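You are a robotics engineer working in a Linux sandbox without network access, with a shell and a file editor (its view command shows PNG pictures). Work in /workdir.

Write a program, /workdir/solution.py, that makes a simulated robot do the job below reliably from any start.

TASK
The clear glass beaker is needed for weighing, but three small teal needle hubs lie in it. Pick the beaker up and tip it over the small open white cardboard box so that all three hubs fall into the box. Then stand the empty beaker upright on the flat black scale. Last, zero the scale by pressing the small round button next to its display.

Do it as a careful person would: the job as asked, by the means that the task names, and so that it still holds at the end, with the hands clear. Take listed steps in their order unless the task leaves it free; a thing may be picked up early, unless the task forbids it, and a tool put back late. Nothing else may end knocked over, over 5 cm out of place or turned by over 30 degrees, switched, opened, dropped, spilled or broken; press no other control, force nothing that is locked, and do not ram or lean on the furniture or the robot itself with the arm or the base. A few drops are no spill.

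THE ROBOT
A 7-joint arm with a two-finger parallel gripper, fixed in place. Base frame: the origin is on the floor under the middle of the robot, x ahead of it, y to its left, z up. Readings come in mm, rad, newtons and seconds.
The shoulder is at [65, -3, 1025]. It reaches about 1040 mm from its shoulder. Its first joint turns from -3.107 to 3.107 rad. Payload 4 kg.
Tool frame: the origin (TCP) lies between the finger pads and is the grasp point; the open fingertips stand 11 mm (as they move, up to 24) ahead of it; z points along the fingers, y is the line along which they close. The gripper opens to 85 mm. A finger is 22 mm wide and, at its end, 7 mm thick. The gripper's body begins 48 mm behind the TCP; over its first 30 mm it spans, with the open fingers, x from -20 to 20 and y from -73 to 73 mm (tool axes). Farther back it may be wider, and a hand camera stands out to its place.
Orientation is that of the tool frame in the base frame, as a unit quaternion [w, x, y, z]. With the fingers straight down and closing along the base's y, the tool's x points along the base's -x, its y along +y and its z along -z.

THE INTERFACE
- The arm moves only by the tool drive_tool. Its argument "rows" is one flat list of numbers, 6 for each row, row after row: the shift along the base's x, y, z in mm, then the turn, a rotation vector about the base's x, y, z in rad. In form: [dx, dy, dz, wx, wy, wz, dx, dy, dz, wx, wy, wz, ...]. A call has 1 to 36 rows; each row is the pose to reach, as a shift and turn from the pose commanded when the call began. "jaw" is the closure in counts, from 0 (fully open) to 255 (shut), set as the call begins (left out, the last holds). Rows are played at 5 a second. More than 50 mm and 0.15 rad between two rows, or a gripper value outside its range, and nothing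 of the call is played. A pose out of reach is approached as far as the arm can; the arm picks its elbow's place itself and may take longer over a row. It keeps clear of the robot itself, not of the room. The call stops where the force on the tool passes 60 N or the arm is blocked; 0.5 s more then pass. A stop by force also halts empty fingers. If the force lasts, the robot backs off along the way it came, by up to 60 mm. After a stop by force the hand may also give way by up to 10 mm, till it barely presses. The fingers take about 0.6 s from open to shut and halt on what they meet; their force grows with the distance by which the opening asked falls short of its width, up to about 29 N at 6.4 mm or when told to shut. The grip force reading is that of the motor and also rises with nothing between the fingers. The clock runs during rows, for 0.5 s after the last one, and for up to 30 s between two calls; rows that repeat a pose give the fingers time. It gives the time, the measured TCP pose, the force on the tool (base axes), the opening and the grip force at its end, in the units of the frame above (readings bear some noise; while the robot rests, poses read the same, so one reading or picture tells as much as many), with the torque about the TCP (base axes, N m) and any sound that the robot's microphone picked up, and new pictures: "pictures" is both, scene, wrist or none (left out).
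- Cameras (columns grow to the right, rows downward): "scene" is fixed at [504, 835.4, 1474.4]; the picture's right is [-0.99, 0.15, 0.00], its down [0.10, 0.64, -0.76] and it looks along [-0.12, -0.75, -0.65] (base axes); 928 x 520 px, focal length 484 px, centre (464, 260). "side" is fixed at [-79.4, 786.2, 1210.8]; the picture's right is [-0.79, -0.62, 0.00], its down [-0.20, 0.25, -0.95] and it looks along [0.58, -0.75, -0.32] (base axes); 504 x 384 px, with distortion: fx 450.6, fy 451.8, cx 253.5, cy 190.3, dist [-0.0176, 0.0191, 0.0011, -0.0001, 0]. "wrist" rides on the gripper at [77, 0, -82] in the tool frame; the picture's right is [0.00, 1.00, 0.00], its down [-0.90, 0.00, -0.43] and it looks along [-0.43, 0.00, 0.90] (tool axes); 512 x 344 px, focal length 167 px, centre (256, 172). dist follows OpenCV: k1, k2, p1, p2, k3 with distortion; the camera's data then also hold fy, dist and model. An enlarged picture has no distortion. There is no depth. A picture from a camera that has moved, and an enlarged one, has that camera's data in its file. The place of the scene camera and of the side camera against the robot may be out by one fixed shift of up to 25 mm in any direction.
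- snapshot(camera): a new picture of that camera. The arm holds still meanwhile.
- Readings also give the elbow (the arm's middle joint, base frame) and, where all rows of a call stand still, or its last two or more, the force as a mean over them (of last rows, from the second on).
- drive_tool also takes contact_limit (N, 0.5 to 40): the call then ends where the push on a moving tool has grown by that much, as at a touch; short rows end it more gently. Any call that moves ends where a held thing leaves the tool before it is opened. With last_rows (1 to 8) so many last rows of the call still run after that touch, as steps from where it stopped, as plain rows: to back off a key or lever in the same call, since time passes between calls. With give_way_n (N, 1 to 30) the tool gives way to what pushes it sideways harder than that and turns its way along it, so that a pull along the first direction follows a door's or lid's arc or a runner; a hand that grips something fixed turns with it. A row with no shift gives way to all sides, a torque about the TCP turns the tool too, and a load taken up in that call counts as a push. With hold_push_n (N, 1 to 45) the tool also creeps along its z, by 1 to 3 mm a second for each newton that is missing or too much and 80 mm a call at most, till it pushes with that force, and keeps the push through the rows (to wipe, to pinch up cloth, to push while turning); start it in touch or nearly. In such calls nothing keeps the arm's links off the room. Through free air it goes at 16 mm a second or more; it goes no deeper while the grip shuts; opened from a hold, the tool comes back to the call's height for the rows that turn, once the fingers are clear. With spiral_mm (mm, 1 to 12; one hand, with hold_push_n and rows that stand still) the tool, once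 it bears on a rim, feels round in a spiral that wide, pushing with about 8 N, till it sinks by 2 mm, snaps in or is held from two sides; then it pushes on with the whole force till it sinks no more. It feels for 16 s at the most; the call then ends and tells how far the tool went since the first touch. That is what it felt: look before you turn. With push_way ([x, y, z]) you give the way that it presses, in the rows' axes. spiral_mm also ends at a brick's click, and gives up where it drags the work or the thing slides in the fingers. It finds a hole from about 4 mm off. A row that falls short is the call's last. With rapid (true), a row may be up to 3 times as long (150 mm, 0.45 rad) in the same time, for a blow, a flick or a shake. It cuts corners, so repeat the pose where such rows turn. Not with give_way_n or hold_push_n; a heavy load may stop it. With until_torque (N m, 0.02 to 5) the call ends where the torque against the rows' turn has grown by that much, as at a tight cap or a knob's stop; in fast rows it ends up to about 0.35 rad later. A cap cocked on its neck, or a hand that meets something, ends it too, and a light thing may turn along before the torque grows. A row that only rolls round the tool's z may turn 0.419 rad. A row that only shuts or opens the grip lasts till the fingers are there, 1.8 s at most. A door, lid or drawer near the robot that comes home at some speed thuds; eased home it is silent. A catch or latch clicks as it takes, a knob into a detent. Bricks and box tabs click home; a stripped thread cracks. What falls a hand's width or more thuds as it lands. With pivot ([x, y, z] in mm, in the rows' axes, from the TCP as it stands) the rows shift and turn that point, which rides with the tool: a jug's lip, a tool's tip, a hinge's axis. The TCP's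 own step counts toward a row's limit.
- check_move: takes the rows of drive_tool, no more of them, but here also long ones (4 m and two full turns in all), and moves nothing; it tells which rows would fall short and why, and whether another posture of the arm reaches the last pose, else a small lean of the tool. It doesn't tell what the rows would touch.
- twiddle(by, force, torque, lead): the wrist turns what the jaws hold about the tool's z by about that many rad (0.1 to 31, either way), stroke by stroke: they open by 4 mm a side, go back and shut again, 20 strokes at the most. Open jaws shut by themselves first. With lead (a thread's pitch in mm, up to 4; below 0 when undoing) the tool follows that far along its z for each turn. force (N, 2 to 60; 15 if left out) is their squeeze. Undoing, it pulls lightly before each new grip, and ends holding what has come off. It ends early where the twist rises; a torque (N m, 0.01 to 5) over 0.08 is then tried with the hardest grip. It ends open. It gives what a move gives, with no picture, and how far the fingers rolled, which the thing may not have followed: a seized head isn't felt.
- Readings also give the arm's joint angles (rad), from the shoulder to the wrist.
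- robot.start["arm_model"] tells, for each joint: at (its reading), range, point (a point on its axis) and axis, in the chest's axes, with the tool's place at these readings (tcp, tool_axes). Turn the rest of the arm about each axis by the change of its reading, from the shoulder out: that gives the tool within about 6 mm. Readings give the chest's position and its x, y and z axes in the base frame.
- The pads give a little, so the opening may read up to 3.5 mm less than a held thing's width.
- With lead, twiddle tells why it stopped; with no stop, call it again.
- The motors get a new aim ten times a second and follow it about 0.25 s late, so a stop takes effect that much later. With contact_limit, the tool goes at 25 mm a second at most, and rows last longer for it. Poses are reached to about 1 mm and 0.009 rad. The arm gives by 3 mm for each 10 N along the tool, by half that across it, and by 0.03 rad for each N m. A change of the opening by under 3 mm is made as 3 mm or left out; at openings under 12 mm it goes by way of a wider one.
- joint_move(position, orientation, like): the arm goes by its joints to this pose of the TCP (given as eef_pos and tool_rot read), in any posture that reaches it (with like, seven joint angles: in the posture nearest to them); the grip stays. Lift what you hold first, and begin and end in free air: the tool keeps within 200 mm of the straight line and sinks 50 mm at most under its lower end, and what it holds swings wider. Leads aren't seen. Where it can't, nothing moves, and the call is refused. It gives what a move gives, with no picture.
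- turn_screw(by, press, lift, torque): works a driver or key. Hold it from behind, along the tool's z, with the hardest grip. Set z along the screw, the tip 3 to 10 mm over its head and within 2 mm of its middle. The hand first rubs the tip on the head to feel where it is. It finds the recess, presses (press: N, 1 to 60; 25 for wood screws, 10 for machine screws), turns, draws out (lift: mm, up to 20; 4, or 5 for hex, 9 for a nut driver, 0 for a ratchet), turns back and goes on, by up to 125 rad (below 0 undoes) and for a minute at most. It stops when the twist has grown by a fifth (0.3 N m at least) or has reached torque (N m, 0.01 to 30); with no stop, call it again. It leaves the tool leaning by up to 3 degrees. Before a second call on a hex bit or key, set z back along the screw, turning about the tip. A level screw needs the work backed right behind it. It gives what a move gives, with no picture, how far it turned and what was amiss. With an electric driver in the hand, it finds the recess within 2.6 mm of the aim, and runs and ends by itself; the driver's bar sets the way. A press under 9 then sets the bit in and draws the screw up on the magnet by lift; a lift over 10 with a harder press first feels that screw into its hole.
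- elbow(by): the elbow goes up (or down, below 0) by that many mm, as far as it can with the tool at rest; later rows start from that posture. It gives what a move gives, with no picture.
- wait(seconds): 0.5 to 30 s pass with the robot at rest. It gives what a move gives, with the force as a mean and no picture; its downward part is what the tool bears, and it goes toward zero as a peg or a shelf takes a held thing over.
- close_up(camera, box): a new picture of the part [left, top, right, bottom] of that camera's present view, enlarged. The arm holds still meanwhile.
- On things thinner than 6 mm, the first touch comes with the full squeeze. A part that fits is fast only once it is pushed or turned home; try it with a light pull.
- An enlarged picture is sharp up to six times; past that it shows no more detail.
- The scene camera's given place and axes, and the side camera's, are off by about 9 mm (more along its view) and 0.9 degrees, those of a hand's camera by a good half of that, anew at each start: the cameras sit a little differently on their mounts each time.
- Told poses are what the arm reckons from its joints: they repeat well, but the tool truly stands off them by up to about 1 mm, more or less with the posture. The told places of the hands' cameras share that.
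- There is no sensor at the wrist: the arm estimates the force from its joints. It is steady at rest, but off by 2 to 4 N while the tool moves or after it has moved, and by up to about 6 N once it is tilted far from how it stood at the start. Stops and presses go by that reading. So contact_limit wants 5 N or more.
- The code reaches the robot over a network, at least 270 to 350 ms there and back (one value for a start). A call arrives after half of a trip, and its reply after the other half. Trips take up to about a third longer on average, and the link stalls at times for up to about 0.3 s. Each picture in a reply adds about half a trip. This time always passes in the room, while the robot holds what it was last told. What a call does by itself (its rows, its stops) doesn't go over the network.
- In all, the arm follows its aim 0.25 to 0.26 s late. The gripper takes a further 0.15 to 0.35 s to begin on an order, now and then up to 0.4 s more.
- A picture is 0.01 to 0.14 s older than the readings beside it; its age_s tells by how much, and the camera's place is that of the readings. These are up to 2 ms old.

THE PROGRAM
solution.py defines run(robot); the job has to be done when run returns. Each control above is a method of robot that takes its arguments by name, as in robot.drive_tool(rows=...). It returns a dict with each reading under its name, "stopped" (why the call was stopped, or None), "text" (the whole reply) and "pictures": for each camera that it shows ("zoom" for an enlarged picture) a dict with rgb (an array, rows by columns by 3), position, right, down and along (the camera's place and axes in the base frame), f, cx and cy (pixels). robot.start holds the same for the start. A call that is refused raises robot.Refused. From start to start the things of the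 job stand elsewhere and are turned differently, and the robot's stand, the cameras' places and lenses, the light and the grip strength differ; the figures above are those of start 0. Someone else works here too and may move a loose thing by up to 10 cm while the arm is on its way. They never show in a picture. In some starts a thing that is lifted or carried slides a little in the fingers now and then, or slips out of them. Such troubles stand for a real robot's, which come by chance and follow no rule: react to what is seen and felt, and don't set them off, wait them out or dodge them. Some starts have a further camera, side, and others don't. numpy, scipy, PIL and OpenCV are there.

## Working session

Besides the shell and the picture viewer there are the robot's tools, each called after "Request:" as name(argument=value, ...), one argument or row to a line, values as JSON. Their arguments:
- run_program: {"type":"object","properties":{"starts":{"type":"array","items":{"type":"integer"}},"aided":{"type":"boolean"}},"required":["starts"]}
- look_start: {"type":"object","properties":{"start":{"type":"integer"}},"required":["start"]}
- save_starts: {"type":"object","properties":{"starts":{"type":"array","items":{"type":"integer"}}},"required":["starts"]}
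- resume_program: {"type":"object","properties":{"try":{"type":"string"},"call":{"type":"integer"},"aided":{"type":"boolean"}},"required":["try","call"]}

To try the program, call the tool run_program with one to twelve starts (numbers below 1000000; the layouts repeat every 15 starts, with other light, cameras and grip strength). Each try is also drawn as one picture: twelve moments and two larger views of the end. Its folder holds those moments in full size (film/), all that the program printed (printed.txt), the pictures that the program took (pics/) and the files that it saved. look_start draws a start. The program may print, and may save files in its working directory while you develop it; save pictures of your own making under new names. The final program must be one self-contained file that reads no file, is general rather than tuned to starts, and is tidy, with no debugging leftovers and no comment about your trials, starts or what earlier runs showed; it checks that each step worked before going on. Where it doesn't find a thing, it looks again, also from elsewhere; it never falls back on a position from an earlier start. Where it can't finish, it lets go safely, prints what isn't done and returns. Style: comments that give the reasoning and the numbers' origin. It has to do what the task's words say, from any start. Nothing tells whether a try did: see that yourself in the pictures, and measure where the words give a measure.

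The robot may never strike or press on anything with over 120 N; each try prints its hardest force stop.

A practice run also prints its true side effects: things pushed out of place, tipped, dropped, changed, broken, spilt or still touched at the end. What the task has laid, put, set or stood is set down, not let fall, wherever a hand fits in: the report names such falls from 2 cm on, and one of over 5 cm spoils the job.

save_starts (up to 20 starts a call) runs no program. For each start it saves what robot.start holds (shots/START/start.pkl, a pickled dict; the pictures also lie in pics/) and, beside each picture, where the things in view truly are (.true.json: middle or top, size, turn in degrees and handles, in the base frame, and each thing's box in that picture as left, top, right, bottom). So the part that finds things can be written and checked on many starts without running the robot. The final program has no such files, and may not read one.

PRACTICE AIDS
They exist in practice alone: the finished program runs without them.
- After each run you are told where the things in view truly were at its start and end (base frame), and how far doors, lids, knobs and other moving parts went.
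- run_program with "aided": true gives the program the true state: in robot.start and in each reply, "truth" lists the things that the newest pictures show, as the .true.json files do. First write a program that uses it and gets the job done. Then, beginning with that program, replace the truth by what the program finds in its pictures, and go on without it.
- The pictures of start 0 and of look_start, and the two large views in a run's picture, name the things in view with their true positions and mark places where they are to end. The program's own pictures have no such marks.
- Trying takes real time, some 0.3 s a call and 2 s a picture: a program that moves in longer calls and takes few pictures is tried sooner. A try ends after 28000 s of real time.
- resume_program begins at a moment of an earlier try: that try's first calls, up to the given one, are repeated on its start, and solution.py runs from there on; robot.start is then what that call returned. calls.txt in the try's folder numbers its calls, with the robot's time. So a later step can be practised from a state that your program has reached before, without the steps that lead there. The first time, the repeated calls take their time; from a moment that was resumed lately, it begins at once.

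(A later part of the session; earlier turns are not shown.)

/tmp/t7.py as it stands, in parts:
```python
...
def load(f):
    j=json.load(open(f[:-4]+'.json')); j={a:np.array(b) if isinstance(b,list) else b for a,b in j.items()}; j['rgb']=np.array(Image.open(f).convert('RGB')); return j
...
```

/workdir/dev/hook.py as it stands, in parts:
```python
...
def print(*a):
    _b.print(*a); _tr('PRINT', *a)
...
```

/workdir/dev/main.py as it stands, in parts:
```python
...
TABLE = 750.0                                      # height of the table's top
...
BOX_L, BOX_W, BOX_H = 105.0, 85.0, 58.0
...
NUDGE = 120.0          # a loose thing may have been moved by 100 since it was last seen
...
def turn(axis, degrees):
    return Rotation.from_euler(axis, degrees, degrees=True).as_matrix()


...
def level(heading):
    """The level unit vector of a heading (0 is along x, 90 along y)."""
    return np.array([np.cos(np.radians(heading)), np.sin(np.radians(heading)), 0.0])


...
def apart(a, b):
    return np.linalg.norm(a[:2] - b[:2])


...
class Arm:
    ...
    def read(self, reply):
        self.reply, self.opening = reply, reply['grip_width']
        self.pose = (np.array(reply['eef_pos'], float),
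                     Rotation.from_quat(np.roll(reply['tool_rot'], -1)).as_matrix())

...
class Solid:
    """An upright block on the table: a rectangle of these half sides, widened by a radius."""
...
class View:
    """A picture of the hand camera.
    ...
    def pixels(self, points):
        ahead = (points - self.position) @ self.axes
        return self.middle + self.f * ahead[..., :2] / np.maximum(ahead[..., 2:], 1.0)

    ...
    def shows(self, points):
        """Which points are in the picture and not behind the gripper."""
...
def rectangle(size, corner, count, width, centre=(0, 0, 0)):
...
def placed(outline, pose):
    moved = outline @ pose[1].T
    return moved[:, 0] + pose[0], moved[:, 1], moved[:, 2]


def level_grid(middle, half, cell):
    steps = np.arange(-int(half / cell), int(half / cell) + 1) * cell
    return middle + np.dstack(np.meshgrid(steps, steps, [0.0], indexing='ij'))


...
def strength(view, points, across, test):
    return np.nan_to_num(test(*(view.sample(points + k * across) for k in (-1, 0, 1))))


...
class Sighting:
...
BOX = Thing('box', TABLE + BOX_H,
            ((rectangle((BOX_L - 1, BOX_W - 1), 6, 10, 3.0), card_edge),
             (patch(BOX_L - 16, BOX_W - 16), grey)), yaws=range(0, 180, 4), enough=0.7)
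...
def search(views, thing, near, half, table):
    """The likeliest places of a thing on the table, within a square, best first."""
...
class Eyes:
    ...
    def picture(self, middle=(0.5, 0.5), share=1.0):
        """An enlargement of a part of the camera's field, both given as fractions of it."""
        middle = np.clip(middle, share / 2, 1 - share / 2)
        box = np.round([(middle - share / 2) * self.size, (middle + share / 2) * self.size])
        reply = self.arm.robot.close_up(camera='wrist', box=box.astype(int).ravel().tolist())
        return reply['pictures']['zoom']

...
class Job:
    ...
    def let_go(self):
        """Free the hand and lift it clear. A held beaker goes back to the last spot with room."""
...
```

```bash
cd /workdir && grep -E "FAKE|PRINT Set|PRINT The|confirm.* box|held_rim" runs/035_start10/trace.txt runs/035_start13/trace.txt | cut -c11-170; grep -E "search box 12" runs/035_start9/trace.txt runs/035_start3/trace.txt
python3 - <<'E'
import pickle,cv2,numpy as np,re
ims=[]
for d in ('035_start10','035_start9','035_start3'):
    L=pickle.load(open(f'/workdir/runs/{d}/log.pkl','rb'))
    for k,l in enumerate(L):
        if 'halt_wide' in l['tag'] and 'confirm' not in l['tag']:
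            im=cv2.resize(np.ascontiguousarray(l['pic']['rgb'][...,::-1]),(640,430)); cv2.putText(im,f'{d} {k}',(5,20),0,.6,(0,0,255),2); ims.append(im)
while len(ims)%3: ims.append(ims[0]*0)
cv2.imwrite('/tmp/a.png',np.vstack([np.hstack(ims[k:k+3]) for k in range(0,len(ims),3)]))
E
```

```text
tart10/trace.txt:confirm [9] box [710. -10. 808.] yaw 95.7 score 1.00 err [ 2. -0.]
tart10/trace.txt:FAKE beaker [ 55. -45.   0.]
tart10/trace.txt:PRINT Setback: the beaker is not seen where it stood.
tart10/trace.txt:confirm [21] box [709.7 -10.3 808. ] yaw 95.4 score 1.00 err [ 1.7 -0.3]
tart10/trace.txt:held_rim [26] [43.1  0.9 -9.3] lean 67.6 true centre in tool [ 0.8 -0.5  5.4] tilt 0
tart10/trace.txt:held_rim [27] [43.2  0.9 -9.3] lean 67.7 true centre in tool [-0.3 -1.4  5.4] tilt 0
tart10/trace.txt:FAKE box [-45. -50.   0.]
tart10/trace.txt:held_rim [28] [42.8  0.9 -9.1] lean 67.4 true centre in tool [ 0.6 -0.7  5. ] tilt 0
tart10/trace.txt:held_rim [29] [43.   0.9 -9.3] lean 67.5 true centre in tool [ 0.4 -0.5  5.2] tilt 0
tart10/trace.txt:held_rim [31] [43.3  1.  -9.6] lean 68.2 true centre in tool [ 1.1 -1.6  5.2] tilt 51
tart10/trace.txt:confirm [33] box [678.7 -72.8 808. ] yaw 61.4 score 0.59 err [-32.3 -45.8]
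tart10/trace.txt:held_rim [34] [45.2  1.3 -6.2] lean 68.1 true centre in tool [ 3.3 -1.   8.8] tilt 52
tart10/trace.txt:held_rim [35] [45.   1.2 -6. ] lean 67.6 true centre in tool [ 3.1 -0.3  9.1] tilt 1
tart10/trace.txt:held_rim [37] [44.8  1.4 -6.3] lean 66.7 true centre in tool [ 3.  -0.7 10. ] tilt 1
tart10/trace.txt:held_rim [38] [44.8  1.4 -6.4] lean 66.7 true centre in tool [ 2.  -0.6  9. ] tilt 1
tart10/trace.txt:held_rim [39] [44.8  1.4 -6.3] lean 66.7 true centre in tool [ 2.8 -0.7  8.9] tilt 1
tart10/trace.txt:held_rim [40] [44.8  1.5 -7.6] lean 63.7 true centre in tool [ 3.6 -0.9  9.4] tilt 4
tart10/trace.txt:held_rim [41] [44.8  1.5 -7.6] lean 63.5 true centre in tool [ 4.4 -0.8  8.9] tilt 1
tart10/trace.txt:held_rim [42] [44.9  1.4 -7.7] lean 64.4 true centre in tool [ 3.8 -0.5  9.8] tilt 1
tart10/trace.txt:confirm [45] box NONE at [664.7 -60.3 808. ]
tart10/trace.txt:confirm [47] box [712.4 -27.7 808. ] yaw 98.0 score 0.99 err [ 1.4 -0.7]
tart13/trace.txt:confirm [9] box [ 688.5 -157.6  808. ] yaw 91.7 score 1.00 err [ 0.5 -1.6]
tart13/trace.txt:FAKE beaker [ 55. -45.   0.]
tart13/trace.txt:PRINT Setback: the beaker is not seen where it stood.
tart13/trace.txt:confirm [21] box [ 687.4 -157.9  808. ] yaw 93.1 score 1.00 err [-0.6 -1.9]
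tart13/trace.txt:held_rim [26] [43.7  0.4 -7.2] lean 67.9 true centre in tool [ 1.1 -1.9  7.5] tilt 0
tart13/trace.txt:held_rim [27] [43.7  0.4 -7.2] lean 67.9 true centre in tool [ 1.1 -1.3  7.1] tilt 0
tart13/trace.txt:FAKE box [-45. -50.   0.]
tart13/trace.txt:PRINT Setback: there is no room to carry the beaker.
tart13/trace.txt:confirm [37] box [ 687.6 -157.8  808. ] yaw 92.4 score 1.00 err [-0.4 -1.8]
tart13/trace.txt:held_rim [42] [43.4  0.6 -7. ] lean 68.0 true centre in tool [ 0.9 -1.5  7.2] tilt 0
tart13/trace.txt:held_rim [43] [43.4  0.5 -6.9] lean 67.9 true centre in tool [ 0.2 -1.6  7.2] tilt 0
tart13/trace.txt:held_rim [44] [21.3  0.2  1.4] lean 69.0 true centre in tool [-20.7  -0.9  14.1] tilt 1
tart13/trace.txt:PRINT Setback: the beaker has slid too far in the fingers.
tart13/trace.txt:confirm [54] box [ 687.5 -158.1  808. ] yaw 92.9 score 1.00 err [-0.5 -2.1]
tart13/trace.txt:held_rim [59] [43.3  0.4 -6.9] lean 67.4 true centre in tool [ 1.2 -1.5  6.9] tilt 0
tart13/trace.txt:held_rim [60] [13.8  0.1 -2.2] lean 61.1 true centre in tool [-25.9  -2.3  18.5] tilt 9
tart13/trace.txt:PRINT Setback: the beaker has slid too far in the fingers.
tart13/trace.txt:PRINT The beaker could not be brought back: a move ended early: stopped in row 2: the held thing left the tool; the commanded pose is now the m
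tart13/trace.txt:confirm [70] box [ 687.8 -156.6  808. ] yaw 91.2 score 1.00 err [-0.2 -0.6]
tart13/trace.txt:held_rim [75] [43.4  0.5 -6.5] lean 67.8 true centre in tool [ 1.6 -1.2  7.9] tilt 0
tart13/trace.txt:held_rim [76] [42.6  0.4 -8.8] lean 67.5 true centre in tool [ 0.7 -1.3  5.8] tilt 0
tart13/trace.txt:held_rim [77] [42.5  0.5 -8.7] lean 67.4 true centre in tool [ 0.4 -1.7  5.2] tilt 0
tart13/trace.txt:held_rim [79] [ 42.4   0.4 -10.9] lean 68.6 true centre in tool [-0.2 -2.3  3.9] tilt 51
tart13/trace.txt:confirm [81] box [ 675.6 -158.5  808. ] yaw -2.1 score 0.82 err [-12.4  -2.5]
tart13/trace.txt:held_rim [82] [ 48.    0.6 -26.7] lean 62.7 true centre in tool [ 7.5 -1.7 -6.5] tilt 51
tart13/trace.txt:held_rim [83] [ 46.2   0.4 -24.2] lean 64.8 true centre in tool [ 3.9 -1.8 -7.3] tilt 2
tart13/trace.txt:held_rim [85] [ 46.3   0.3 -24. ] lean 65.1 true centre in tool [ 4.6 -1.5 -6.7] tilt 0
tart13/trace.txt:held_rim [86] [ 46.3   0.3 -24.1] lean 65.4 true centre in tool [ 4.6 -2.6 -6.4] tilt 0
tart13/trace.txt:held_rim [87] [ 46.3   0.4 -24.3] lean 64.9 true centre in tool [ 5.  -1.5 -6.2] tilt 0
tart13/trace.txt:held_rim [88] [ 46.    0.5 -24.3] lean 64.5 true centre in tool [ 4.1 -0.9 -6.4] tilt 0
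tart13/trace.txt:held_rim [89] [ 45.7   0.6 -24.6] lean 63.3 true centre in tool [ 4.2 -1.5 -7.3] tilt 0
tart13/trace.txt:held_rim [90] [ 46.    0.6 -24.8] lean 64.6 true centre in tool [ 4.8 -1.4 -7.4] tilt 0
tart13/trace.txt:confirm [93] box [ 687.1 -157.8  808. ] yaw 92.8 score 1.00 err [-0.9 -1.8]
runs/035_start9/trace.txt:    search box 12 [([638.0, -45.0], 1.0)]
runs/035_start9/trace.txt:    search box 12 [([641.0, -45.0], 1.0)]
runs/035_start9/trace.txt:    search box 12 [([604.0, -95.0], 0.27)]
runs/035_start9/trace.txt:    search box 12 [([641.0, -45.0], 1.0)]
runs/035_start9/trace.txt:    search box 12 [([629.0, -46.0], 0.79)]
runs/035_start9/trace.txt:    search box 12 [([641.0, -46.0], 1.0)]
runs/035_start3/trace.txt:    search box 12 [([548.0, 63.0], 1.0)]
runs/035_start3/trace.txt:    search box 12 [([548.0, 63.0], 1.0)]
runs/035_start3/trace.txt:    search box 12 [([516.0, 25.0], 0.42)]
runs/035_start3/trace.txt:    search box 12 [([548.0, 63.0], 1.0)]
runs/035_start3/trace.txt:    search box 12 [([552.0, 63.0], 0.78)]
runs/035_start3/trace.txt:    search box 12 [([549.0, 63.0], 1.0)]
```

View /tmp/a.png

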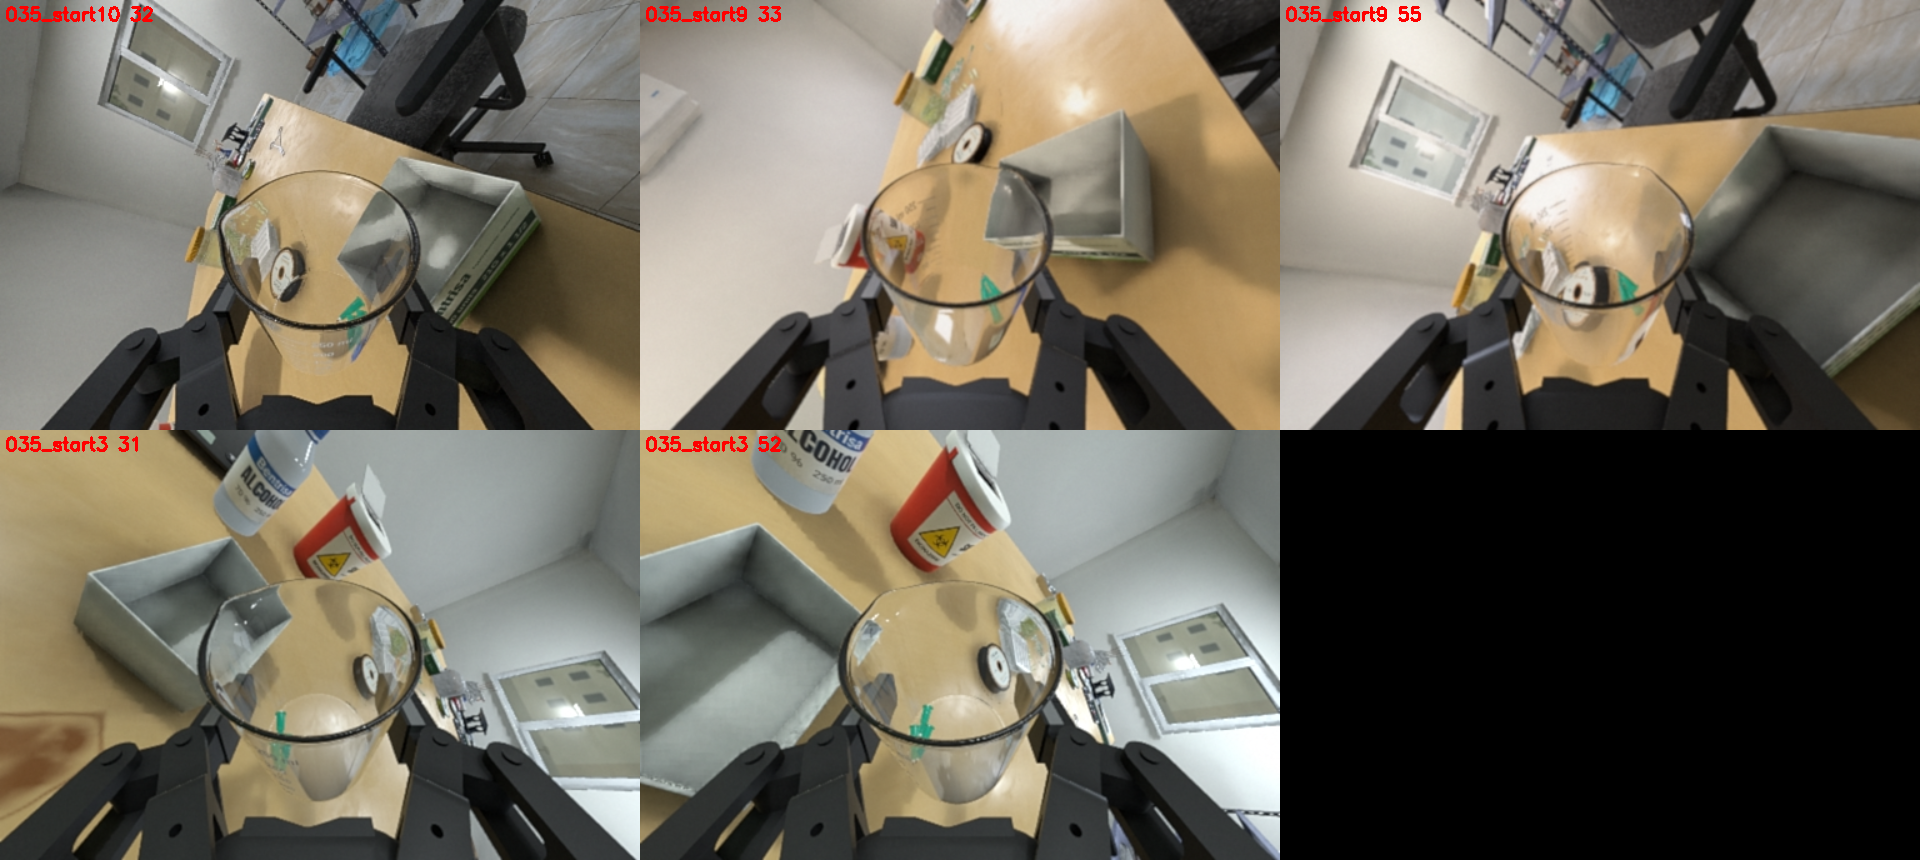

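```bash
cd /workdir && cat dev/main.py dev/hook.py > solution.py && cat >> solution.py <<'E'
_ch = Job.check_hold
def wide_shot(s):
    _ch(s)
    if not s.emptied: s.eyes.picture()
Job.check_hold = wide_shot
Job.stand_on_scale = lambda s: (s.let_go(), _sys.exit())
def _stop(s): s.let_go(); raise KeyboardInterrupt
Job.stand_on_scale = _stop
_run2 = run
def run(robot):
    try: _run2(robot)
    except KeyboardInterrupt: pass
E
```

```text
(no output)
```

Request:
run_program(
  starts=[0,2,5,6,8,11,12,14],
  aided=true,
)

```text
start 0: the program ran to its end; ended at 149 s after 65 calls; force stops 0; side effects: none; picture: runs/036_start0/film.png
truly, at the start (base frame, mm): lab beaker middle [414.0, -79.0, 797.0], turned -170.0 degrees; needle box middle [636.0, -83.0, 779.0], turned -76.0 degrees; kitchen scale pan top [465.0, 428.0, 768.0], turned 0.0 degrees; kitchen scale tare button middle [520.0, 324.0, 769.0], slid to -0.0 (shut 0.0, open 2.0); alcohol bottle cap middle [550.0, 250.0, 893.0], turned 10.0 degrees
truly, at the end (base frame, mm): lab beaker middle [670.0, 47.0, 797.0], turned -132.0 degrees; needle box middle [636.0, -83.0, 779.0], turned -76.0 degrees; kitchen scale pan top [465.0, 428.0, 768.0], turned 0.0 degrees; kitchen scale tare button middle [520.0, 324.0, 769.0], slid to -0.0 (shut 0.0, open 2.0); alcohol bottle cap middle [550.0, 250.0, 893.0], turned 10.0 degrees; alcohol bottle middle [550.0, 250.0, 824.0], turned 10.0 degrees; sharps bin flap middle [686.0, 328.0, 898.0], turned to 150.0 degrees (shut 0.0, open 150.0); sharps bin middle [700.0, 290.0, 817.0], turned 20.0 degrees; fishing line spool middle [865.0, 112.0, 760.0], turned 30.0 degrees; kitchen scale middle [465.0, 410.0, 759.0], turned 0.0 degrees
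truly, parts that move: kitchen scale tare button slides from 0 (shut) to 2 (open) mm: -0 at the start, -0 to -0 on the way, -0 at the end; sharps bin flap turns from 0 (shut) to 150 (open) degrees: 150 at the start, 150 to 150 on the way, 150 at the end

start 2: the program ran to its end; ended at 149 s after 61 calls; force stops 0; side effects: none; picture: runs/036_start2/film.png
truly, at the start (base frame, mm): lab beaker middle [534.0, -81.0, 797.0], turned -120.0 degrees; needle box middle [789.0, -5.0, 779.0], turned -85.0 degrees; kitchen scale pan top [515.0, 428.0, 768.0], turned 0.0 degrees; kitchen scale tare button middle [570.0, 324.0, 769.0], slid to -0.0 (shut 0.0, open 2.0)
truly, at the end (base frame, mm): lab beaker middle [647.0, 49.0, 797.0], turned -78.0 degrees; needle box middle [789.0, -5.0, 779.0], turned -85.0 degrees; kitchen scale pan top [515.0, 428.0, 768.0], turned 0.0 degrees; kitchen scale tare button middle [570.0, 324.0, 769.0], slid to -0.0 (shut 0.0, open 2.0); alcohol bottle cap middle [600.0, 250.0, 893.0], turned 10.0 degrees; alcohol bottle middle [600.0, 250.0, 824.0], turned 10.0 degrees; sharps bin flap middle [736.0, 328.0, 898.0], turned to 150.0 degrees (shut 0.0, open 150.0); sharps bin middle [750.0, 290.0, 817.0], turned 20.0 degrees; kitchen scale middle [515.0, 410.0, 759.0], turned 0.0 degrees; fishing line spool middle [915.0, 112.0, 760.0], turned 30.0 degrees
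truly, parts that move: kitchen scale tare button slides from 0 (shut) to 2 (open) mm: -0 at the start, -0 to -0 on the way, -0 at the end; sharps bin flap turns from 0 (shut) to 150 (open) degrees: 150 at the start, 150 to 150 on the way, 150 at the end

start 5: the program ran to its end; ended at 135 s after 61 calls; force stops 0; side effects: none; picture: runs/036_start5/film.png
truly, at the start (base frame, mm): lab beaker middle [600.0, 65.0, 797.0], turned 86.0 degrees; needle box middle [723.0, 42.0, 779.0], turned 41.0 degrees; kitchen scale pan top [515.0, 428.0, 768.0], turned 0.0 degrees; kitchen scale tare button middle [570.0, 324.0, 769.0], slid to -0.0 (shut 0.0, open 2.0)
truly, at the end (base frame, mm): lab beaker middle [654.0, 151.0, 797.0], turned 147.0 degrees; needle box middle [723.0, 42.0, 779.0], turned 41.0 degrees; kitchen scale pan top [515.0, 428.0, 768.0], turned 0.0 degrees; kitchen scale tare button middle [570.0, 324.0, 769.0], slid to -0.0 (shut 0.0, open 2.0); alcohol bottle cap middle [600.0, 250.0, 893.0], turned 10.0 degrees; alcohol bottle middle [600.0, 250.0, 824.0], turned 10.0 degrees; sharps bin flap middle [736.0, 328.0, 898.0], turned to 150.0 degrees (shut 0.0, open 150.0); sharps bin middle [750.0, 290.0, 817.0], turned 20.0 degrees; kitchen scale middle [515.0, 410.0, 759.0], turned 0.0 degrees; fishing line spool middle [915.0, 112.0, 760.0], turned 30.0 degrees; brown line middle [935.0, 63.0, 751.0]
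truly, parts that move: kitchen scale tare button slides from 0 (shut) to 2 (open) mm: -0 at the start, -0 to -0 on the way, -0 at the end; sharps bin flap turns from 0 (shut) to 150 (open) degrees: 150 at the start, 150 to 150 on the way, 150 at the end

start 6: the program ran to its end; ended at 149 s after 64 calls; force stops 0; side effects: none; picture: runs/036_start6/film.png
truly, at the start (base frame, mm): lab beaker middle [498.0, -2.0, 797.0], turned 29.0 degrees; needle box middle [831.0, -11.0, 779.0], turned 151.0 degrees; kitchen scale pan top [465.0, 478.0, 768.0], turned 0.0 degrees; kitchen scale tare button middle [520.0, 374.0, 769.0], slid to -0.0 (shut 0.0, open 2.0); alcohol bottle cap middle [550.0, 300.0, 893.0], turned 10.0 degrees
truly, at the end (base frame, mm): lab beaker middle [746.0, 124.0, 797.0], turned 89.0 degrees; needle box middle [831.0, -11.0, 779.0], turned 151.0 degrees; kitchen scale pan top [465.0, 478.0, 768.0], turned 0.0 degrees; kitchen scale tare button middle [520.0, 374.0, 769.0], slid to -0.0 (shut 0.0, open 2.0); alcohol bottle cap middle [550.0, 300.0, 893.0], turned 10.0 degrees; sharps bin flap middle [686.0, 378.0, 898.0], turned to 150.0 degrees (shut 0.0, open 150.0); sharps bin middle [700.0, 340.0, 817.0], turned 20.0 degrees; alcohol bottle middle [550.0, 300.0, 824.0], turned 10.0 degrees; fishing line spool middle [865.0, 162.0, 760.0], turned 30.0 degrees; brown line middle [885.0, 113.0, 751.0]; empty blister strip middle [992.0, 212.0, 778.0], turned -9.0 degrees; empty blister strip middle [998.0, 213.0, 772.0], turned -98.0 degrees; empty blister strip middle [982.0, 219.0, 753.0], turned -94.0 degrees; empty blister strip middle [989.0, 219.0, 759.0], turned -99.0 degrees; empty blister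 strip middle [994.0, 216.0, 765.0], turned -3.0 degrees
truly, parts that move: kitchen scale tare button slides from 0 (shut) to 2 (open) mm: -0 at the start, -0 to -0 on the way, -0 at the end; sharps bin flap turns from 0 (shut) to 150 (open) degrees: 150 at the start, 150 to 150 on the way, 150 at the end

start 8: the program ran to its end; ended at 134 s after 57 calls; force stops 0; side effects: none; picture: runs/036_start8/film.png
truly, at the start (base frame, mm): lab beaker middle [541.0, 70.0, 797.0], turned -127.0 degrees; needle box middle [572.0, -84.0, 779.0], turned -160.0 degrees; broken needle hub middle [524.0, 81.0, 756.0], turned -127.0 degrees; broken needle hub middle [526.0, 67.0, 756.0], turned -127.0 degrees; kitchen scale pan top [415.0, 428.0, 768.0], turned 0.0 degrees; kitchen scale tare button middle [470.0, 324.0, 769.0], slid to -0.0 (shut 0.0, open 2.0); alcohol bottle cap middle [500.0, 250.0, 893.0], turned 10.0 degrees; alcohol bottle middle [500.0, 250.0, 824.0], turned 10.0 degrees; sharps bin flap middle [636.0, 328.0, 898.0], turned to 150.0 degrees (shut 0.0, open 150.0); kitchen scale middle [415.0, 410.0, 759.0], turned 0.0 degrees; sharps bin middle [650.0, 290.0, 817.0], turned 20.0 degrees
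truly, at the end (base frame, mm): lab beaker middle [543.0, 69.0, 797.0], turned -127.0 degrees; needle box middle [572.0, -84.0, 779.0], turned -161.0 degrees; kitchen scale pan top [415.0, 428.0, 768.0], turned 0.0 degrees; kitchen scale tare button middle [470.0, 324.0, 769.0], slid to -0.0 (shut 0.0, open 2.0); alcohol bottle cap middle [500.0, 250.0, 893.0], turned 10.0 degrees; alcohol bottle middle [500.0, 250.0, 824.0], turned 10.0 degrees; sharps bin flap middle [636.0, 328.0, 898.0], turned to 150.0 degrees (shut 0.0, open 150.0); sharps bin middle [650.0, 290.0, 817.0], turned 20.0 degrees; kitchen scale middle [415.0, 410.0, 759.0], turned 0.0 degrees; fishing line spool middle [815.0, 112.0, 760.0], turned 30.0 degrees
truly, parts that move: kitchen scale tare button slides from 0 (shut) to 2 (open) mm: -0 at the start, -0 to -0 on the way, -0 at the end; sharps bin flap turns from 0 (shut) to 150 (open) degrees: 150 at the start, 150 to 150 on the way, 150 at the end

start 11: the program ran to its end; ended at 133 s after 57 calls; force stops 0; side effects: none; picture: runs/036_start11/film.png
truly, at the start (base frame, mm): lab beaker middle [606.0, -16.0, 797.0], turned 57.0 degrees; needle box middle [629.0, -143.0, 779.0], turned -109.0 degrees; kitchen scale pan top [465.0, 378.0, 768.0], turned 0.0 degrees; kitchen scale tare button middle [520.0, 274.0, 769.0], slid to -0.0 (shut 0.0, open 2.0)
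truly, at the end (base frame, mm): lab beaker middle [697.0, -28.0, 797.0], turned 65.0 degrees; needle box middle [629.0, -143.0, 779.0], turned -108.0 degrees; kitchen scale pan top [465.0, 378.0, 768.0], turned 0.0 degrees; kitchen scale tare button middle [520.0, 274.0, 769.0], slid to -0.0 (shut 0.0, open 2.0); alcohol bottle cap middle [550.0, 200.0, 893.0], turned 10.0 degrees; alcohol bottle middle [550.0, 200.0, 824.0], turned 10.0 degrees; sharps bin flap middle [686.0, 278.0, 898.0], turned to 150.0 degrees (shut 0.0, open 150.0); sharps bin middle [700.0, 240.0, 817.0], turned 20.0 degrees; fishing line spool middle [865.0, 62.0, 760.0], turned 30.0 degrees
truly, parts that move: kitchen scale tare button slides from 0 (shut) to 2 (open) mm: -0 at the start, -0 to -0 on the way, -0 at the end; sharps bin flap turns from 0 (shut) to 150 (open) degrees: 150 at the start, 150 to 150 on the way, 150 at the end

start 12: the program ran to its end; ended at 145 s after 64 calls; force stops 0; side effects: none; picture: runs/036_start12/film.png
truly, at the start (base frame, mm): lab beaker middle [473.0, -168.0, 797.0], turned -97.0 degrees; needle box middle [629.0, -138.0, 779.0], turned -171.0 degrees; kitchen scale pan top [465.0, 378.0, 768.0], turned 0.0 degrees; kitchen scale tare button middle [520.0, 274.0, 769.0], slid to -0.0 (shut 0.0, open 2.0); alcohol bottle cap middle [550.0, 200.0, 893.0], turned 10.0 degrees; alcohol bottle middle [550.0, 200.0, 824.0], turned 10.0 degrees; sharps bin flap middle [686.0, 278.0, 898.0], turned to 150.0 degrees (shut 0.0, open 150.0); kitchen scale middle [465.0, 360.0, 759.0], turned 0.0 degrees; sharps bin middle [700.0, 240.0, 817.0], turned 20.0 degrees
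truly, at the end (base frame, mm): lab beaker middle [695.0, -24.0, 797.0], turned -48.0 degrees; needle box middle [629.0, -138.0, 779.0], turned -171.0 degrees; kitchen scale pan top [465.0, 378.0, 768.0], turned 0.0 degrees; kitchen scale tare button middle [520.0, 274.0, 769.0], slid to -0.0 (shut 0.0, open 2.0); alcohol bottle cap middle [550.0, 200.0, 893.0], turned 10.0 degrees; alcohol bottle middle [550.0, 200.0, 824.0], turned 10.0 degrees; sharps bin flap middle [686.0, 278.0, 898.0], turned to 150.0 degrees (shut 0.0, open 150.0); sharps bin middle [700.0, 240.0, 817.0], turned 20.0 degrees; fishing line spool middle [865.0, 62.0, 760.0], turned 30.0 degrees; brown line middle [885.0, 13.0, 751.0]
truly, parts that move: kitchen scale tare button slides from 0 (shut) to 2 (open) mm: -0 at the start, -0 to -0 on the way, -0 at the end; sharps bin flap turns from 0 (shut) to 150 (open) degrees: 150 at the start, 150 to 150 on the way, 150 at the end

start 14: the program ran to its end; ended at 145 s after 61 calls; force stops 0; side effects: none; picture: runs/036_start14/film.png
truly, at the start (base frame, mm): lab beaker middle [683.0, 78.0, 797.0], turned 122.0 degrees; needle box middle [543.0, -43.0, 779.0], turned -102.0 degrees; kitchen scale pan top [465.0, 428.0, 768.0], turned 0.0 degrees; kitchen scale tare button middle [520.0, 324.0, 769.0], slid to -0.0 (shut 0.0, open 2.0); alcohol bottle cap middle [550.0, 250.0, 893.0], turned 10.0 degrees; alcohol bottle middle [550.0, 250.0, 824.0], turned 10.0 degrees; sharps bin flap middle [686.0, 328.0, 898.0], turned to 150.0 degrees (shut 0.0, open 150.0); kitchen scale middle [465.0, 410.0, 759.0], turned 0.0 degrees
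truly, at the end (base frame, mm): lab beaker middle [684.0, 79.0, 797.0], turned 118.0 degrees; needle box middle [543.0, -43.0, 779.0], turned -102.0 degrees; kitchen scale pan top [465.0, 428.0, 768.0], turned 0.0 degrees; kitchen scale tare button middle [520.0, 324.0, 769.0], slid to -0.0 (shut 0.0, open 2.0); alcohol bottle cap middle [550.0, 250.0, 893.0], turned 10.0 degrees; alcohol bottle middle [550.0, 250.0, 824.0], turned 10.0 degrees; sharps bin flap middle [686.0, 328.0, 898.0], turned to 150.0 degrees (shut 0.0, open 150.0); sharps bin middle [700.0, 290.0, 817.0], turned 20.0 degrees; fishing line spool middle [865.0, 112.0, 760.0], turned 30.0 degrees; kitchen scale middle [465.0, 410.0, 759.0], turned 0.0 degrees
truly, parts that move: kitchen scale tare button slides from 0 (shut) to 2 (open) mm: -0 at the start, -0 to -0 on the way, -0 at the end; sharps bin flap turns from 0 (shut) to 150 (open) degrees: 150 at the start, 150 to 150 on the way, 150 at the end
```

```bash
cd /workdir && cat > /tmp/p7.py <<'E'
import sys; sys.path.insert(0,'/workdir/dev')
import pickle,cv2,numpy as np,re,glob,os
from main import *
rows=[]; DATA=[]
for d in sorted(glob.glob('/workdir/runs/036_start*')):
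    L=pickle.load(open(d+'/log.pkl','rb')); t=open(d+'/trace.txt').read()
    m=re.search(r'^confirm \[\d+\] box \[ *(\S+) +(\S+) +\S+ *\] yaw (\S+)',t,re.M); box=Sighting(np.array([float(m[1]),float(m[2]),808.]),float(m[3]),1)
    W=[l for l in L if l['tag'].endswith('wide_shot')][:-2]
    ims=[]
    for l in W:
        v=View(l['pic'],l['width'],l['offset'],l['wood']); im=np.ascontiguousarray(l['pic']['rgb'][...,::-1]).copy()
        pts=placed(BOX.parts[0][0],(box.place,turn('z',box.yaw)))[0]; sh=v.shows(pts[None])[0]
        for p,s in zip(v.pixels(pts),sh): cv2.circle(im,tuple(int(x) for x in np.clip(p,-5000,5000)),4,(0,0,255) if s else (255,0,0),-1)
        ims.append(cv2.resize(im,(350,235)))
    DATA.append((d,box,W))
    ims=[ims[0]*0]*(5-len(ims))+ims[-5:]; rows.append(np.hstack(ims))
pickle.dump([(d,vars(b),W) for d,b,W in DATA],open('/tmp/boxw.pkl','wb'))
cv2.imwrite('/tmp/a.png',np.vstack(rows))
E
python3 /tmp/p7.py
```

```text
(no output)
```

View /tmp/a.png

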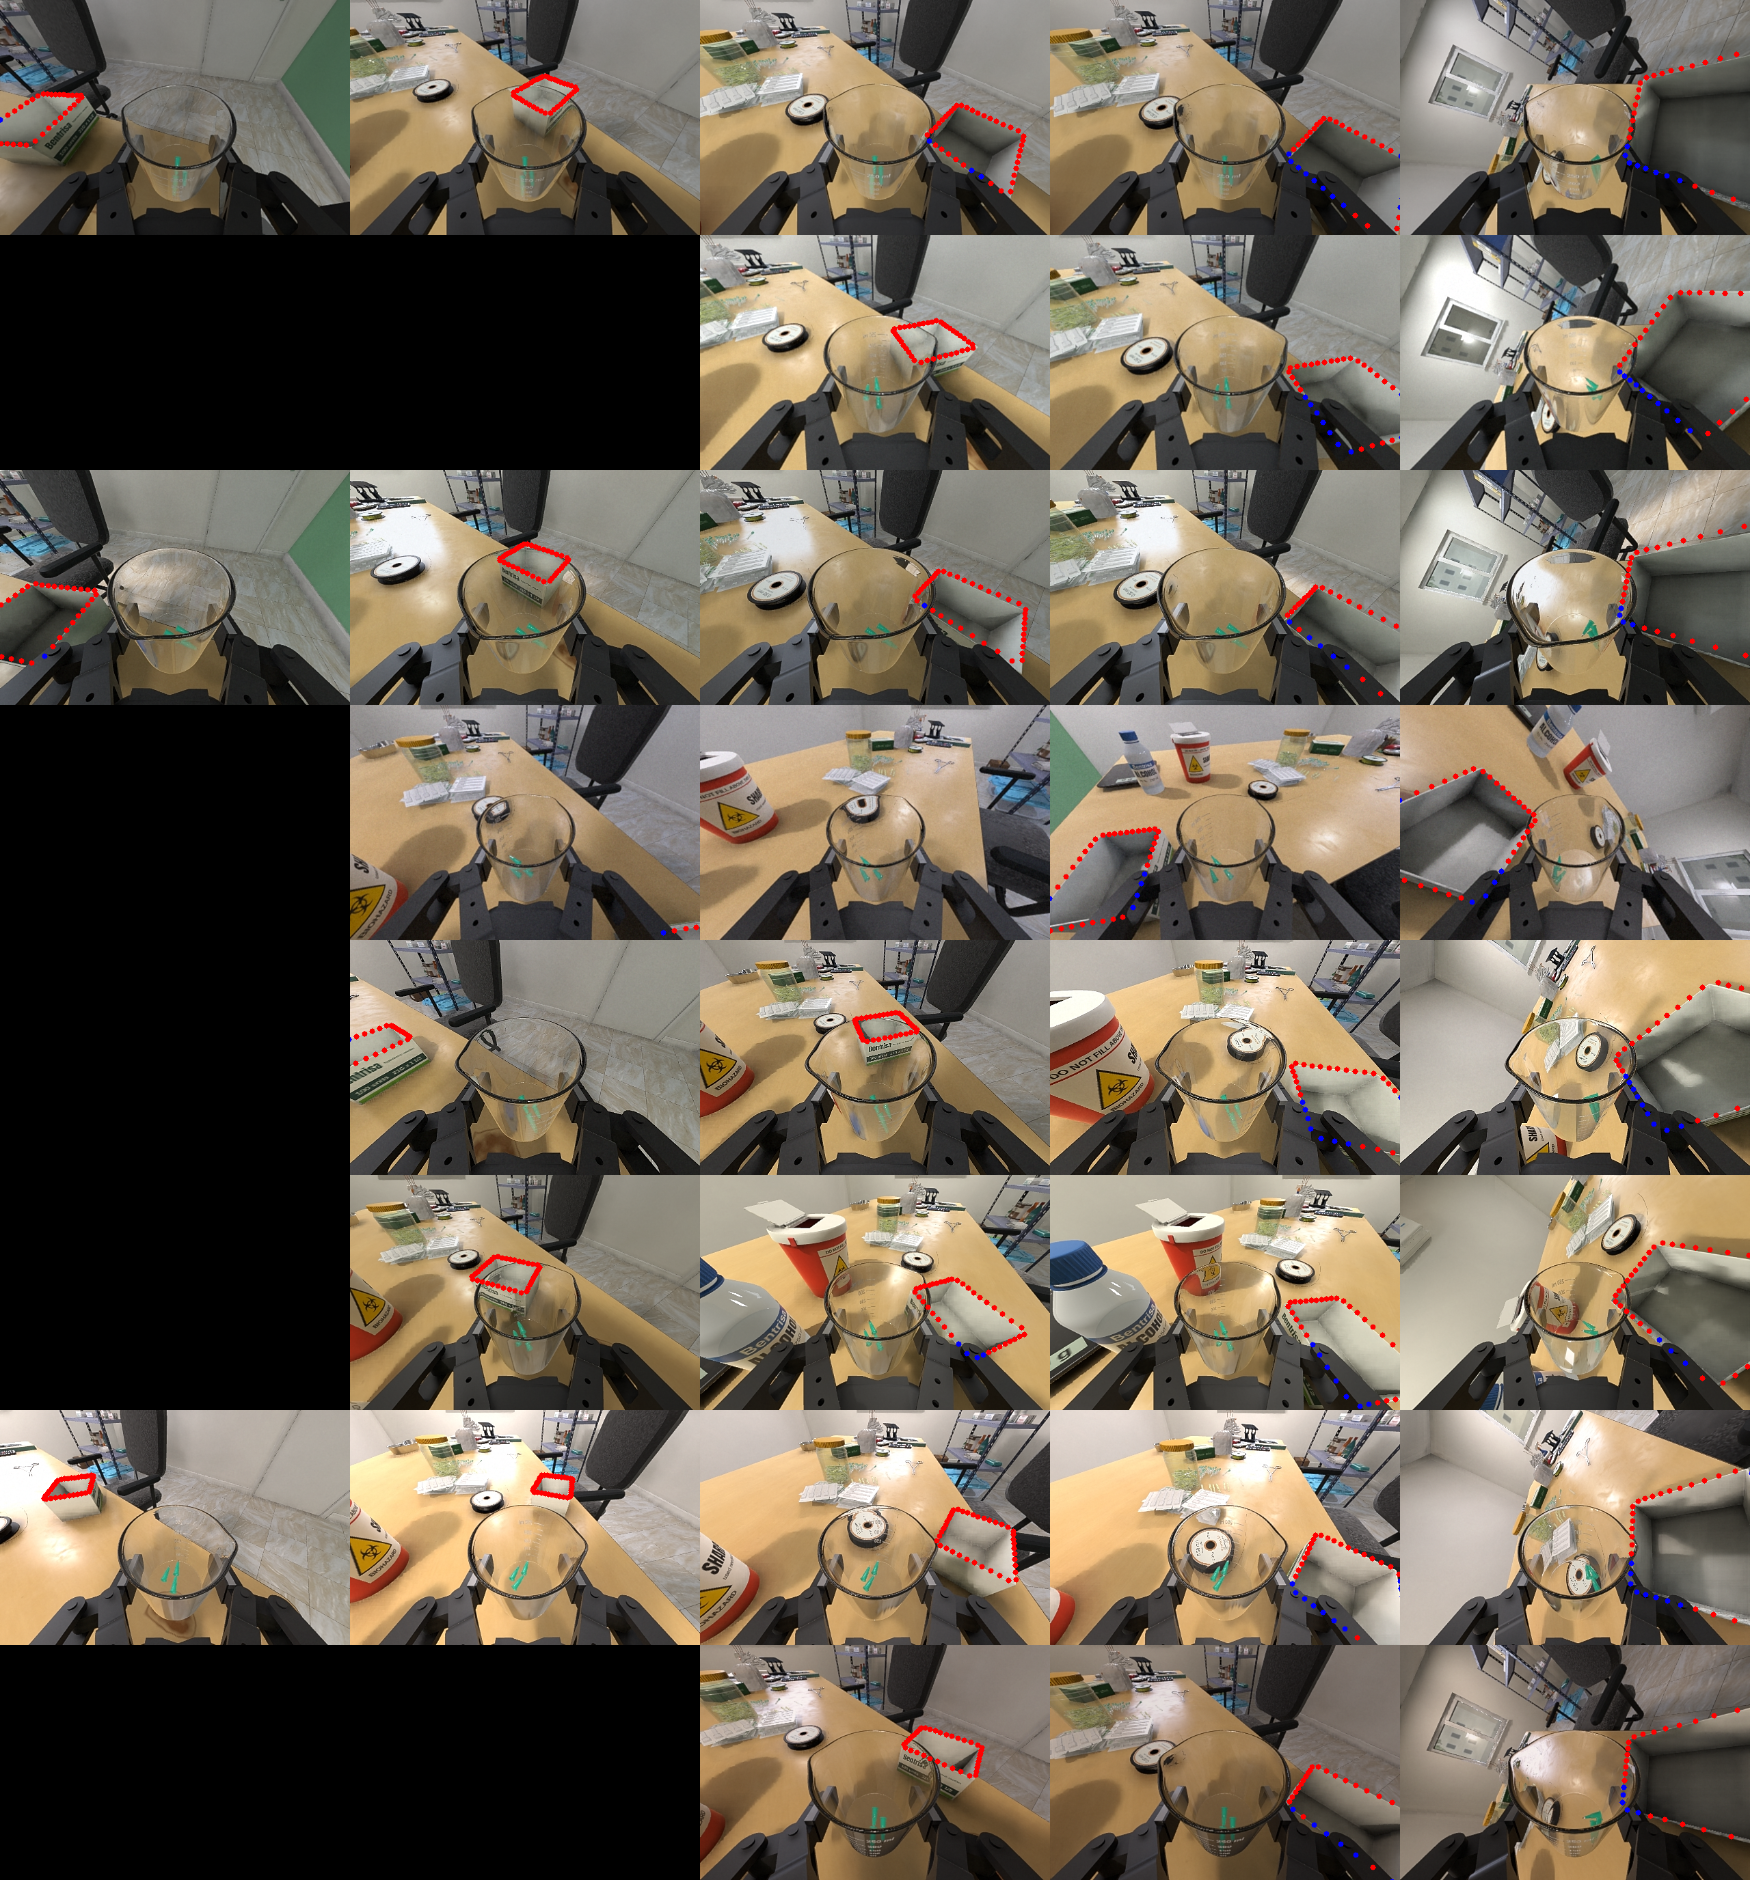

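```bash
cd /workdir && cat > /tmp/p8.py <<'E'
import sys; sys.path.insert(0,'/workdir/dev')
import pickle,cv2,numpy as np,re,glob,os
from main import *
np.set_printoptions(suppress=True,precision=2,linewidth=200)
DATA=pickle.load(open('/tmp/boxw.pkl','rb'))
TAB=Solid(np.array([620,150.]),TABLE,0,np.array([900,900.]))
def A(v,place,yaw):
    sc=1
    shifts=level_grid(place,4,2).reshape(-1,3)
    for outline,test in BOX.parts:
        p,_,ac=placed(outline,(0,turn('z',yaw))); pts=shifts[:,None]+p
        sh=v.shows(pts); sc=sc*(np.clip(strength(v,pts,ac,test),0,1)*sh).sum(1)/np.maximum(sh.sum(1),len(outline)/3)
    return sc.max()
def A2(v,place,yaw):
    r=search([v],replace(BOX,yaws=(yaw,),enough=0),place,4,TAB); return r[0].score if r else 0
for d,b,W in DATA:
    b=Sighting(**b); o=os.path.basename(d)
    for l in W[-3:]:
        v=View(l['pic'],l['width'],l['offset'],l['wood'])
        for F in (A,A2):
            neg=[max(F(v,b.place+r*level(a),b.yaw) for a in range(0,360,20)) for r in (20,35,60)]
            o+=f' | {F(v,b.place,b.yaw):.2f} '+' '.join(f'{n:.2f}'[1:] for n in neg)
        r=search([v],BOX,b.place,NUDGE,TAB); o+=f' B {apart(r[0].place,b.place):.0f}/{r[0].score:.2f} ||' if r else ' B none ||'
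    print(o)
for s,k in ((10,32),(9,33),(3,31)):
    d=f'/workdir/runs/035_start{s}'; L=pickle.load(open(d+'/log.pkl','rb')); t=open(d+'/trace.txt').read()
    m=re.search(r'^confirm \[\d+\] box \[ *(\S+) +(\S+) +\S+ *\] yaw (\S+)',t,re.M); p=np.array([float(m[1])-45,float(m[2])-50,808.]); yaw=float(m[3])
    l=L[k]; v=View(l['pic'],l['width'],l['offset'],l['wood']); r=search([v],BOX,p,NUDGE,TAB)
    print(s,A(v,p,yaw),A2(v,p,yaw),apart(r[0].place,p),r[0].score)
E
python3 /tmp/p8.py
```

```text
036_start0 | 0.76 .60 .57 .49 | 0.78 .58 .51 .43 B 4/0.77 || | 0.98 .56 .53 .57 | 0.72 .47 .43 .32 B 3/0.72 || | 0.86 .89 .00 .44 | 0.59 .46 .39 .32 B 89/0.69 ||
036_start11 | 0.50 .41 .32 .28 | 0.46 .39 .32 .24 B 3/0.54 || | 0.68 .63 .51 .40 | 0.58 .44 .39 .27 B 3/0.59 || | 0.85 .79 .94 .31 | 0.52 .61 .41 .27 B 12/0.68 ||
036_start12 | 0.72 .65 .56 .49 | 0.63 .59 .49 .31 B 7/0.72 || | 0.66 .62 .53 .50 | 0.45 .43 .38 .22 B 12/0.57 || | 0.80 .92 .88 .55 | 0.51 .49 .42 .50 B 79/0.69 ||
036_start14 | 0.00 .00 .00 .00 | 0.00 .00 .00 .00 B none || | 0.90 .69 .66 .58 | 0.85 .53 .43 .23 B 4/0.83 || | 0.87 .83 .82 .74 | 0.86 .61 .47 .22 B 0/0.90 ||
036_start2 | 0.75 .74 .66 .47 | 0.75 .71 .65 .45 B 135/0.76 || | 0.87 .65 .53 .33 | 0.70 .46 .44 .24 B 0/0.67 || | 0.94 .82 .81 .39 | 0.60 .63 .41 .30 B 12/0.65 ||
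036_start5 | 0.80 .50 .34 .28 | 0.79 .50 .35 .25 B 3/0.79 || | 0.85 .56 .45 .46 | 0.77 .49 .35 .28 B 3/0.77 || | 0.92 .74 .91 .57 | 0.82 .59 .46 .20 B 3/0.85 ||
036_start6 | 0.87 .52 .60 .51 | 0.84 .52 .57 .45 B 3/0.83 || | 0.89 .63 .46 .49 | 0.71 .42 .33 .33 B 11/0.78 || | 1.00 .98 .00 .43 | 0.75 .68 .37 .24 B 3/0.79 ||
036_start8 | 0.77 .57 .54 .32 | 0.76 .57 .56 .32 B 3/0.75 || | 0.88 .69 .63 .55 | 0.63 .53 .45 .22 B 19/0.68 || | 0.84 .91 .87 .59 | 0.62 .59 .48 .51 B 59/0.66 ||
10 0.28606476853939056 0.2502526 55.80322571321482 0.834311
9 0.29212551486663235 0.19594787 68.01470429252781 0.7989956
3 0.11675207040427571 0.11041544 68.01470429252781 0.91299325
```

```bash
cd /workdir && cat > /tmp/p9.py <<'E'
import sys; sys.path.insert(0,'/workdir/dev')
import pickle,cv2,numpy as np,re,glob,os
from main import *
np.set_printoptions(suppress=True,precision=2,linewidth=200)
DATA=pickle.load(open('/tmp/boxw.pkl','rb'))
def mk(w,step,grey_too):
    edge=rectangle((BOX_L-1,BOX_W-1),6,10,w)
    def A(v,place,yaw):
        sc=1; shifts=level_grid(place,4,step).reshape(-1,3)
        for outline,test in ((edge,card_edge),BOX.parts[1])[:1+grey_too]:
            p,_,ac=placed(outline,(0,turn('z',yaw))); pts=shifts[:,None]+p
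            sh=v.shows(pts); sc=sc*(np.clip(strength(v,pts,ac,test),0,1)*sh).sum(1)/np.maximum(sh.sum(1),len(outline)/3)
        return sc.max()
    return A
def vis(v,place,yaw): return v.shows(placed(BOX.parts[0][0],(place,turn('z',yaw)))[0][None]).sum()
FS={'w3':mk(3,2,1),'w2':mk(2,1,1),'w1.2':mk(1.2,1,1)}
for stage in (-2,-1):
  print('stage',stage,list(FS))
  for d,b,W in DATA:
    b=Sighting(**b); o=os.path.basename(d)[4:].ljust(8); l=W[stage]
    v=View(l['pic'],l['width'],l['offset'],l['wood']); n=vis(v,b.place,b.yaw)
    for F in FS.values():
        neg=[max([F(v,b.place+r*level(a),b.yaw) for a in range(0,360,15) if vis(v,b.place+r*level(a),b.yaw)>=n-3]+[0]) for r in (20,35,60)]
        o+=f' | {F(v,b.place,b.yaw):.2f} '+' '.join(f'{n:.2f}'[1:] for n in neg)
    print(o,n)
E
python3 /tmp/p9.py
```

```text
stage -2 ['w3', 'w2', 'w1.2']
start0   | 0.98 .52 .51 .64 | 0.96 .42 .51 .56 | 0.83 .40 .50 .45 22
start11  | 0.68 .48 .49 .35 | 0.65 .44 .51 .28 | 0.53 .38 .34 .23 24
start12  | 0.66 .53 .44 .39 | 0.63 .46 .33 .35 | 0.60 .37 .27 .27 21
start14  | 0.90 .57 .45 .27 | 0.91 .54 .42 .23 | 0.76 .52 .32 .14 31
start2   | 0.87 .64 .50 .31 | 0.87 .64 .50 .23 | 0.81 .59 .45 .18 22
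start5   | 0.85 .56 .37 .40 | 0.85 .55 .37 .35 | 0.81 .50 .32 .23 25
start6   | 0.89 .61 .41 .39 | 0.90 .57 .36 .32 | 0.83 .50 .35 .28 21
start8   | 0.88 .69 .48 .59 | 0.90 .63 .42 .48 | 0.84 .56 .31 .34 20
stage -1 ['w3', 'w2', 'w1.2']
start0   | 0.86 .89 .68 .39 | 0.83 .82 .64 .30 | 0.75 .74 .48 .25 20
start11  | 0.85 .77 .59 .36 | 0.80 .68 .51 .31 | 0.73 .55 .35 .29 20
start12  | 0.80 .68 .48 .55 | 0.81 .61 .41 .49 | 0.59 .48 .36 .43 22
start14  | 0.87 .68 .47 .26 | 0.86 .62 .45 .25 | 0.84 .61 .33 .18 28
start2   | 0.94 .80 .75 .39 | 0.92 .76 .70 .31 | 0.81 .60 .56 .26 19
start5   | 0.92 .69 .34 .27 | 0.89 .65 .30 .24 | 0.83 .62 .25 .19 27
start6   | 1.00 .95 .70 .28 | 1.00 .91 .62 .27 | 0.96 .85 .53 .18 20
start8   | 0.84 .92 .60 .64 | 0.86 .84 .51 .60 | 0.77 .73 .44 .53 20
```

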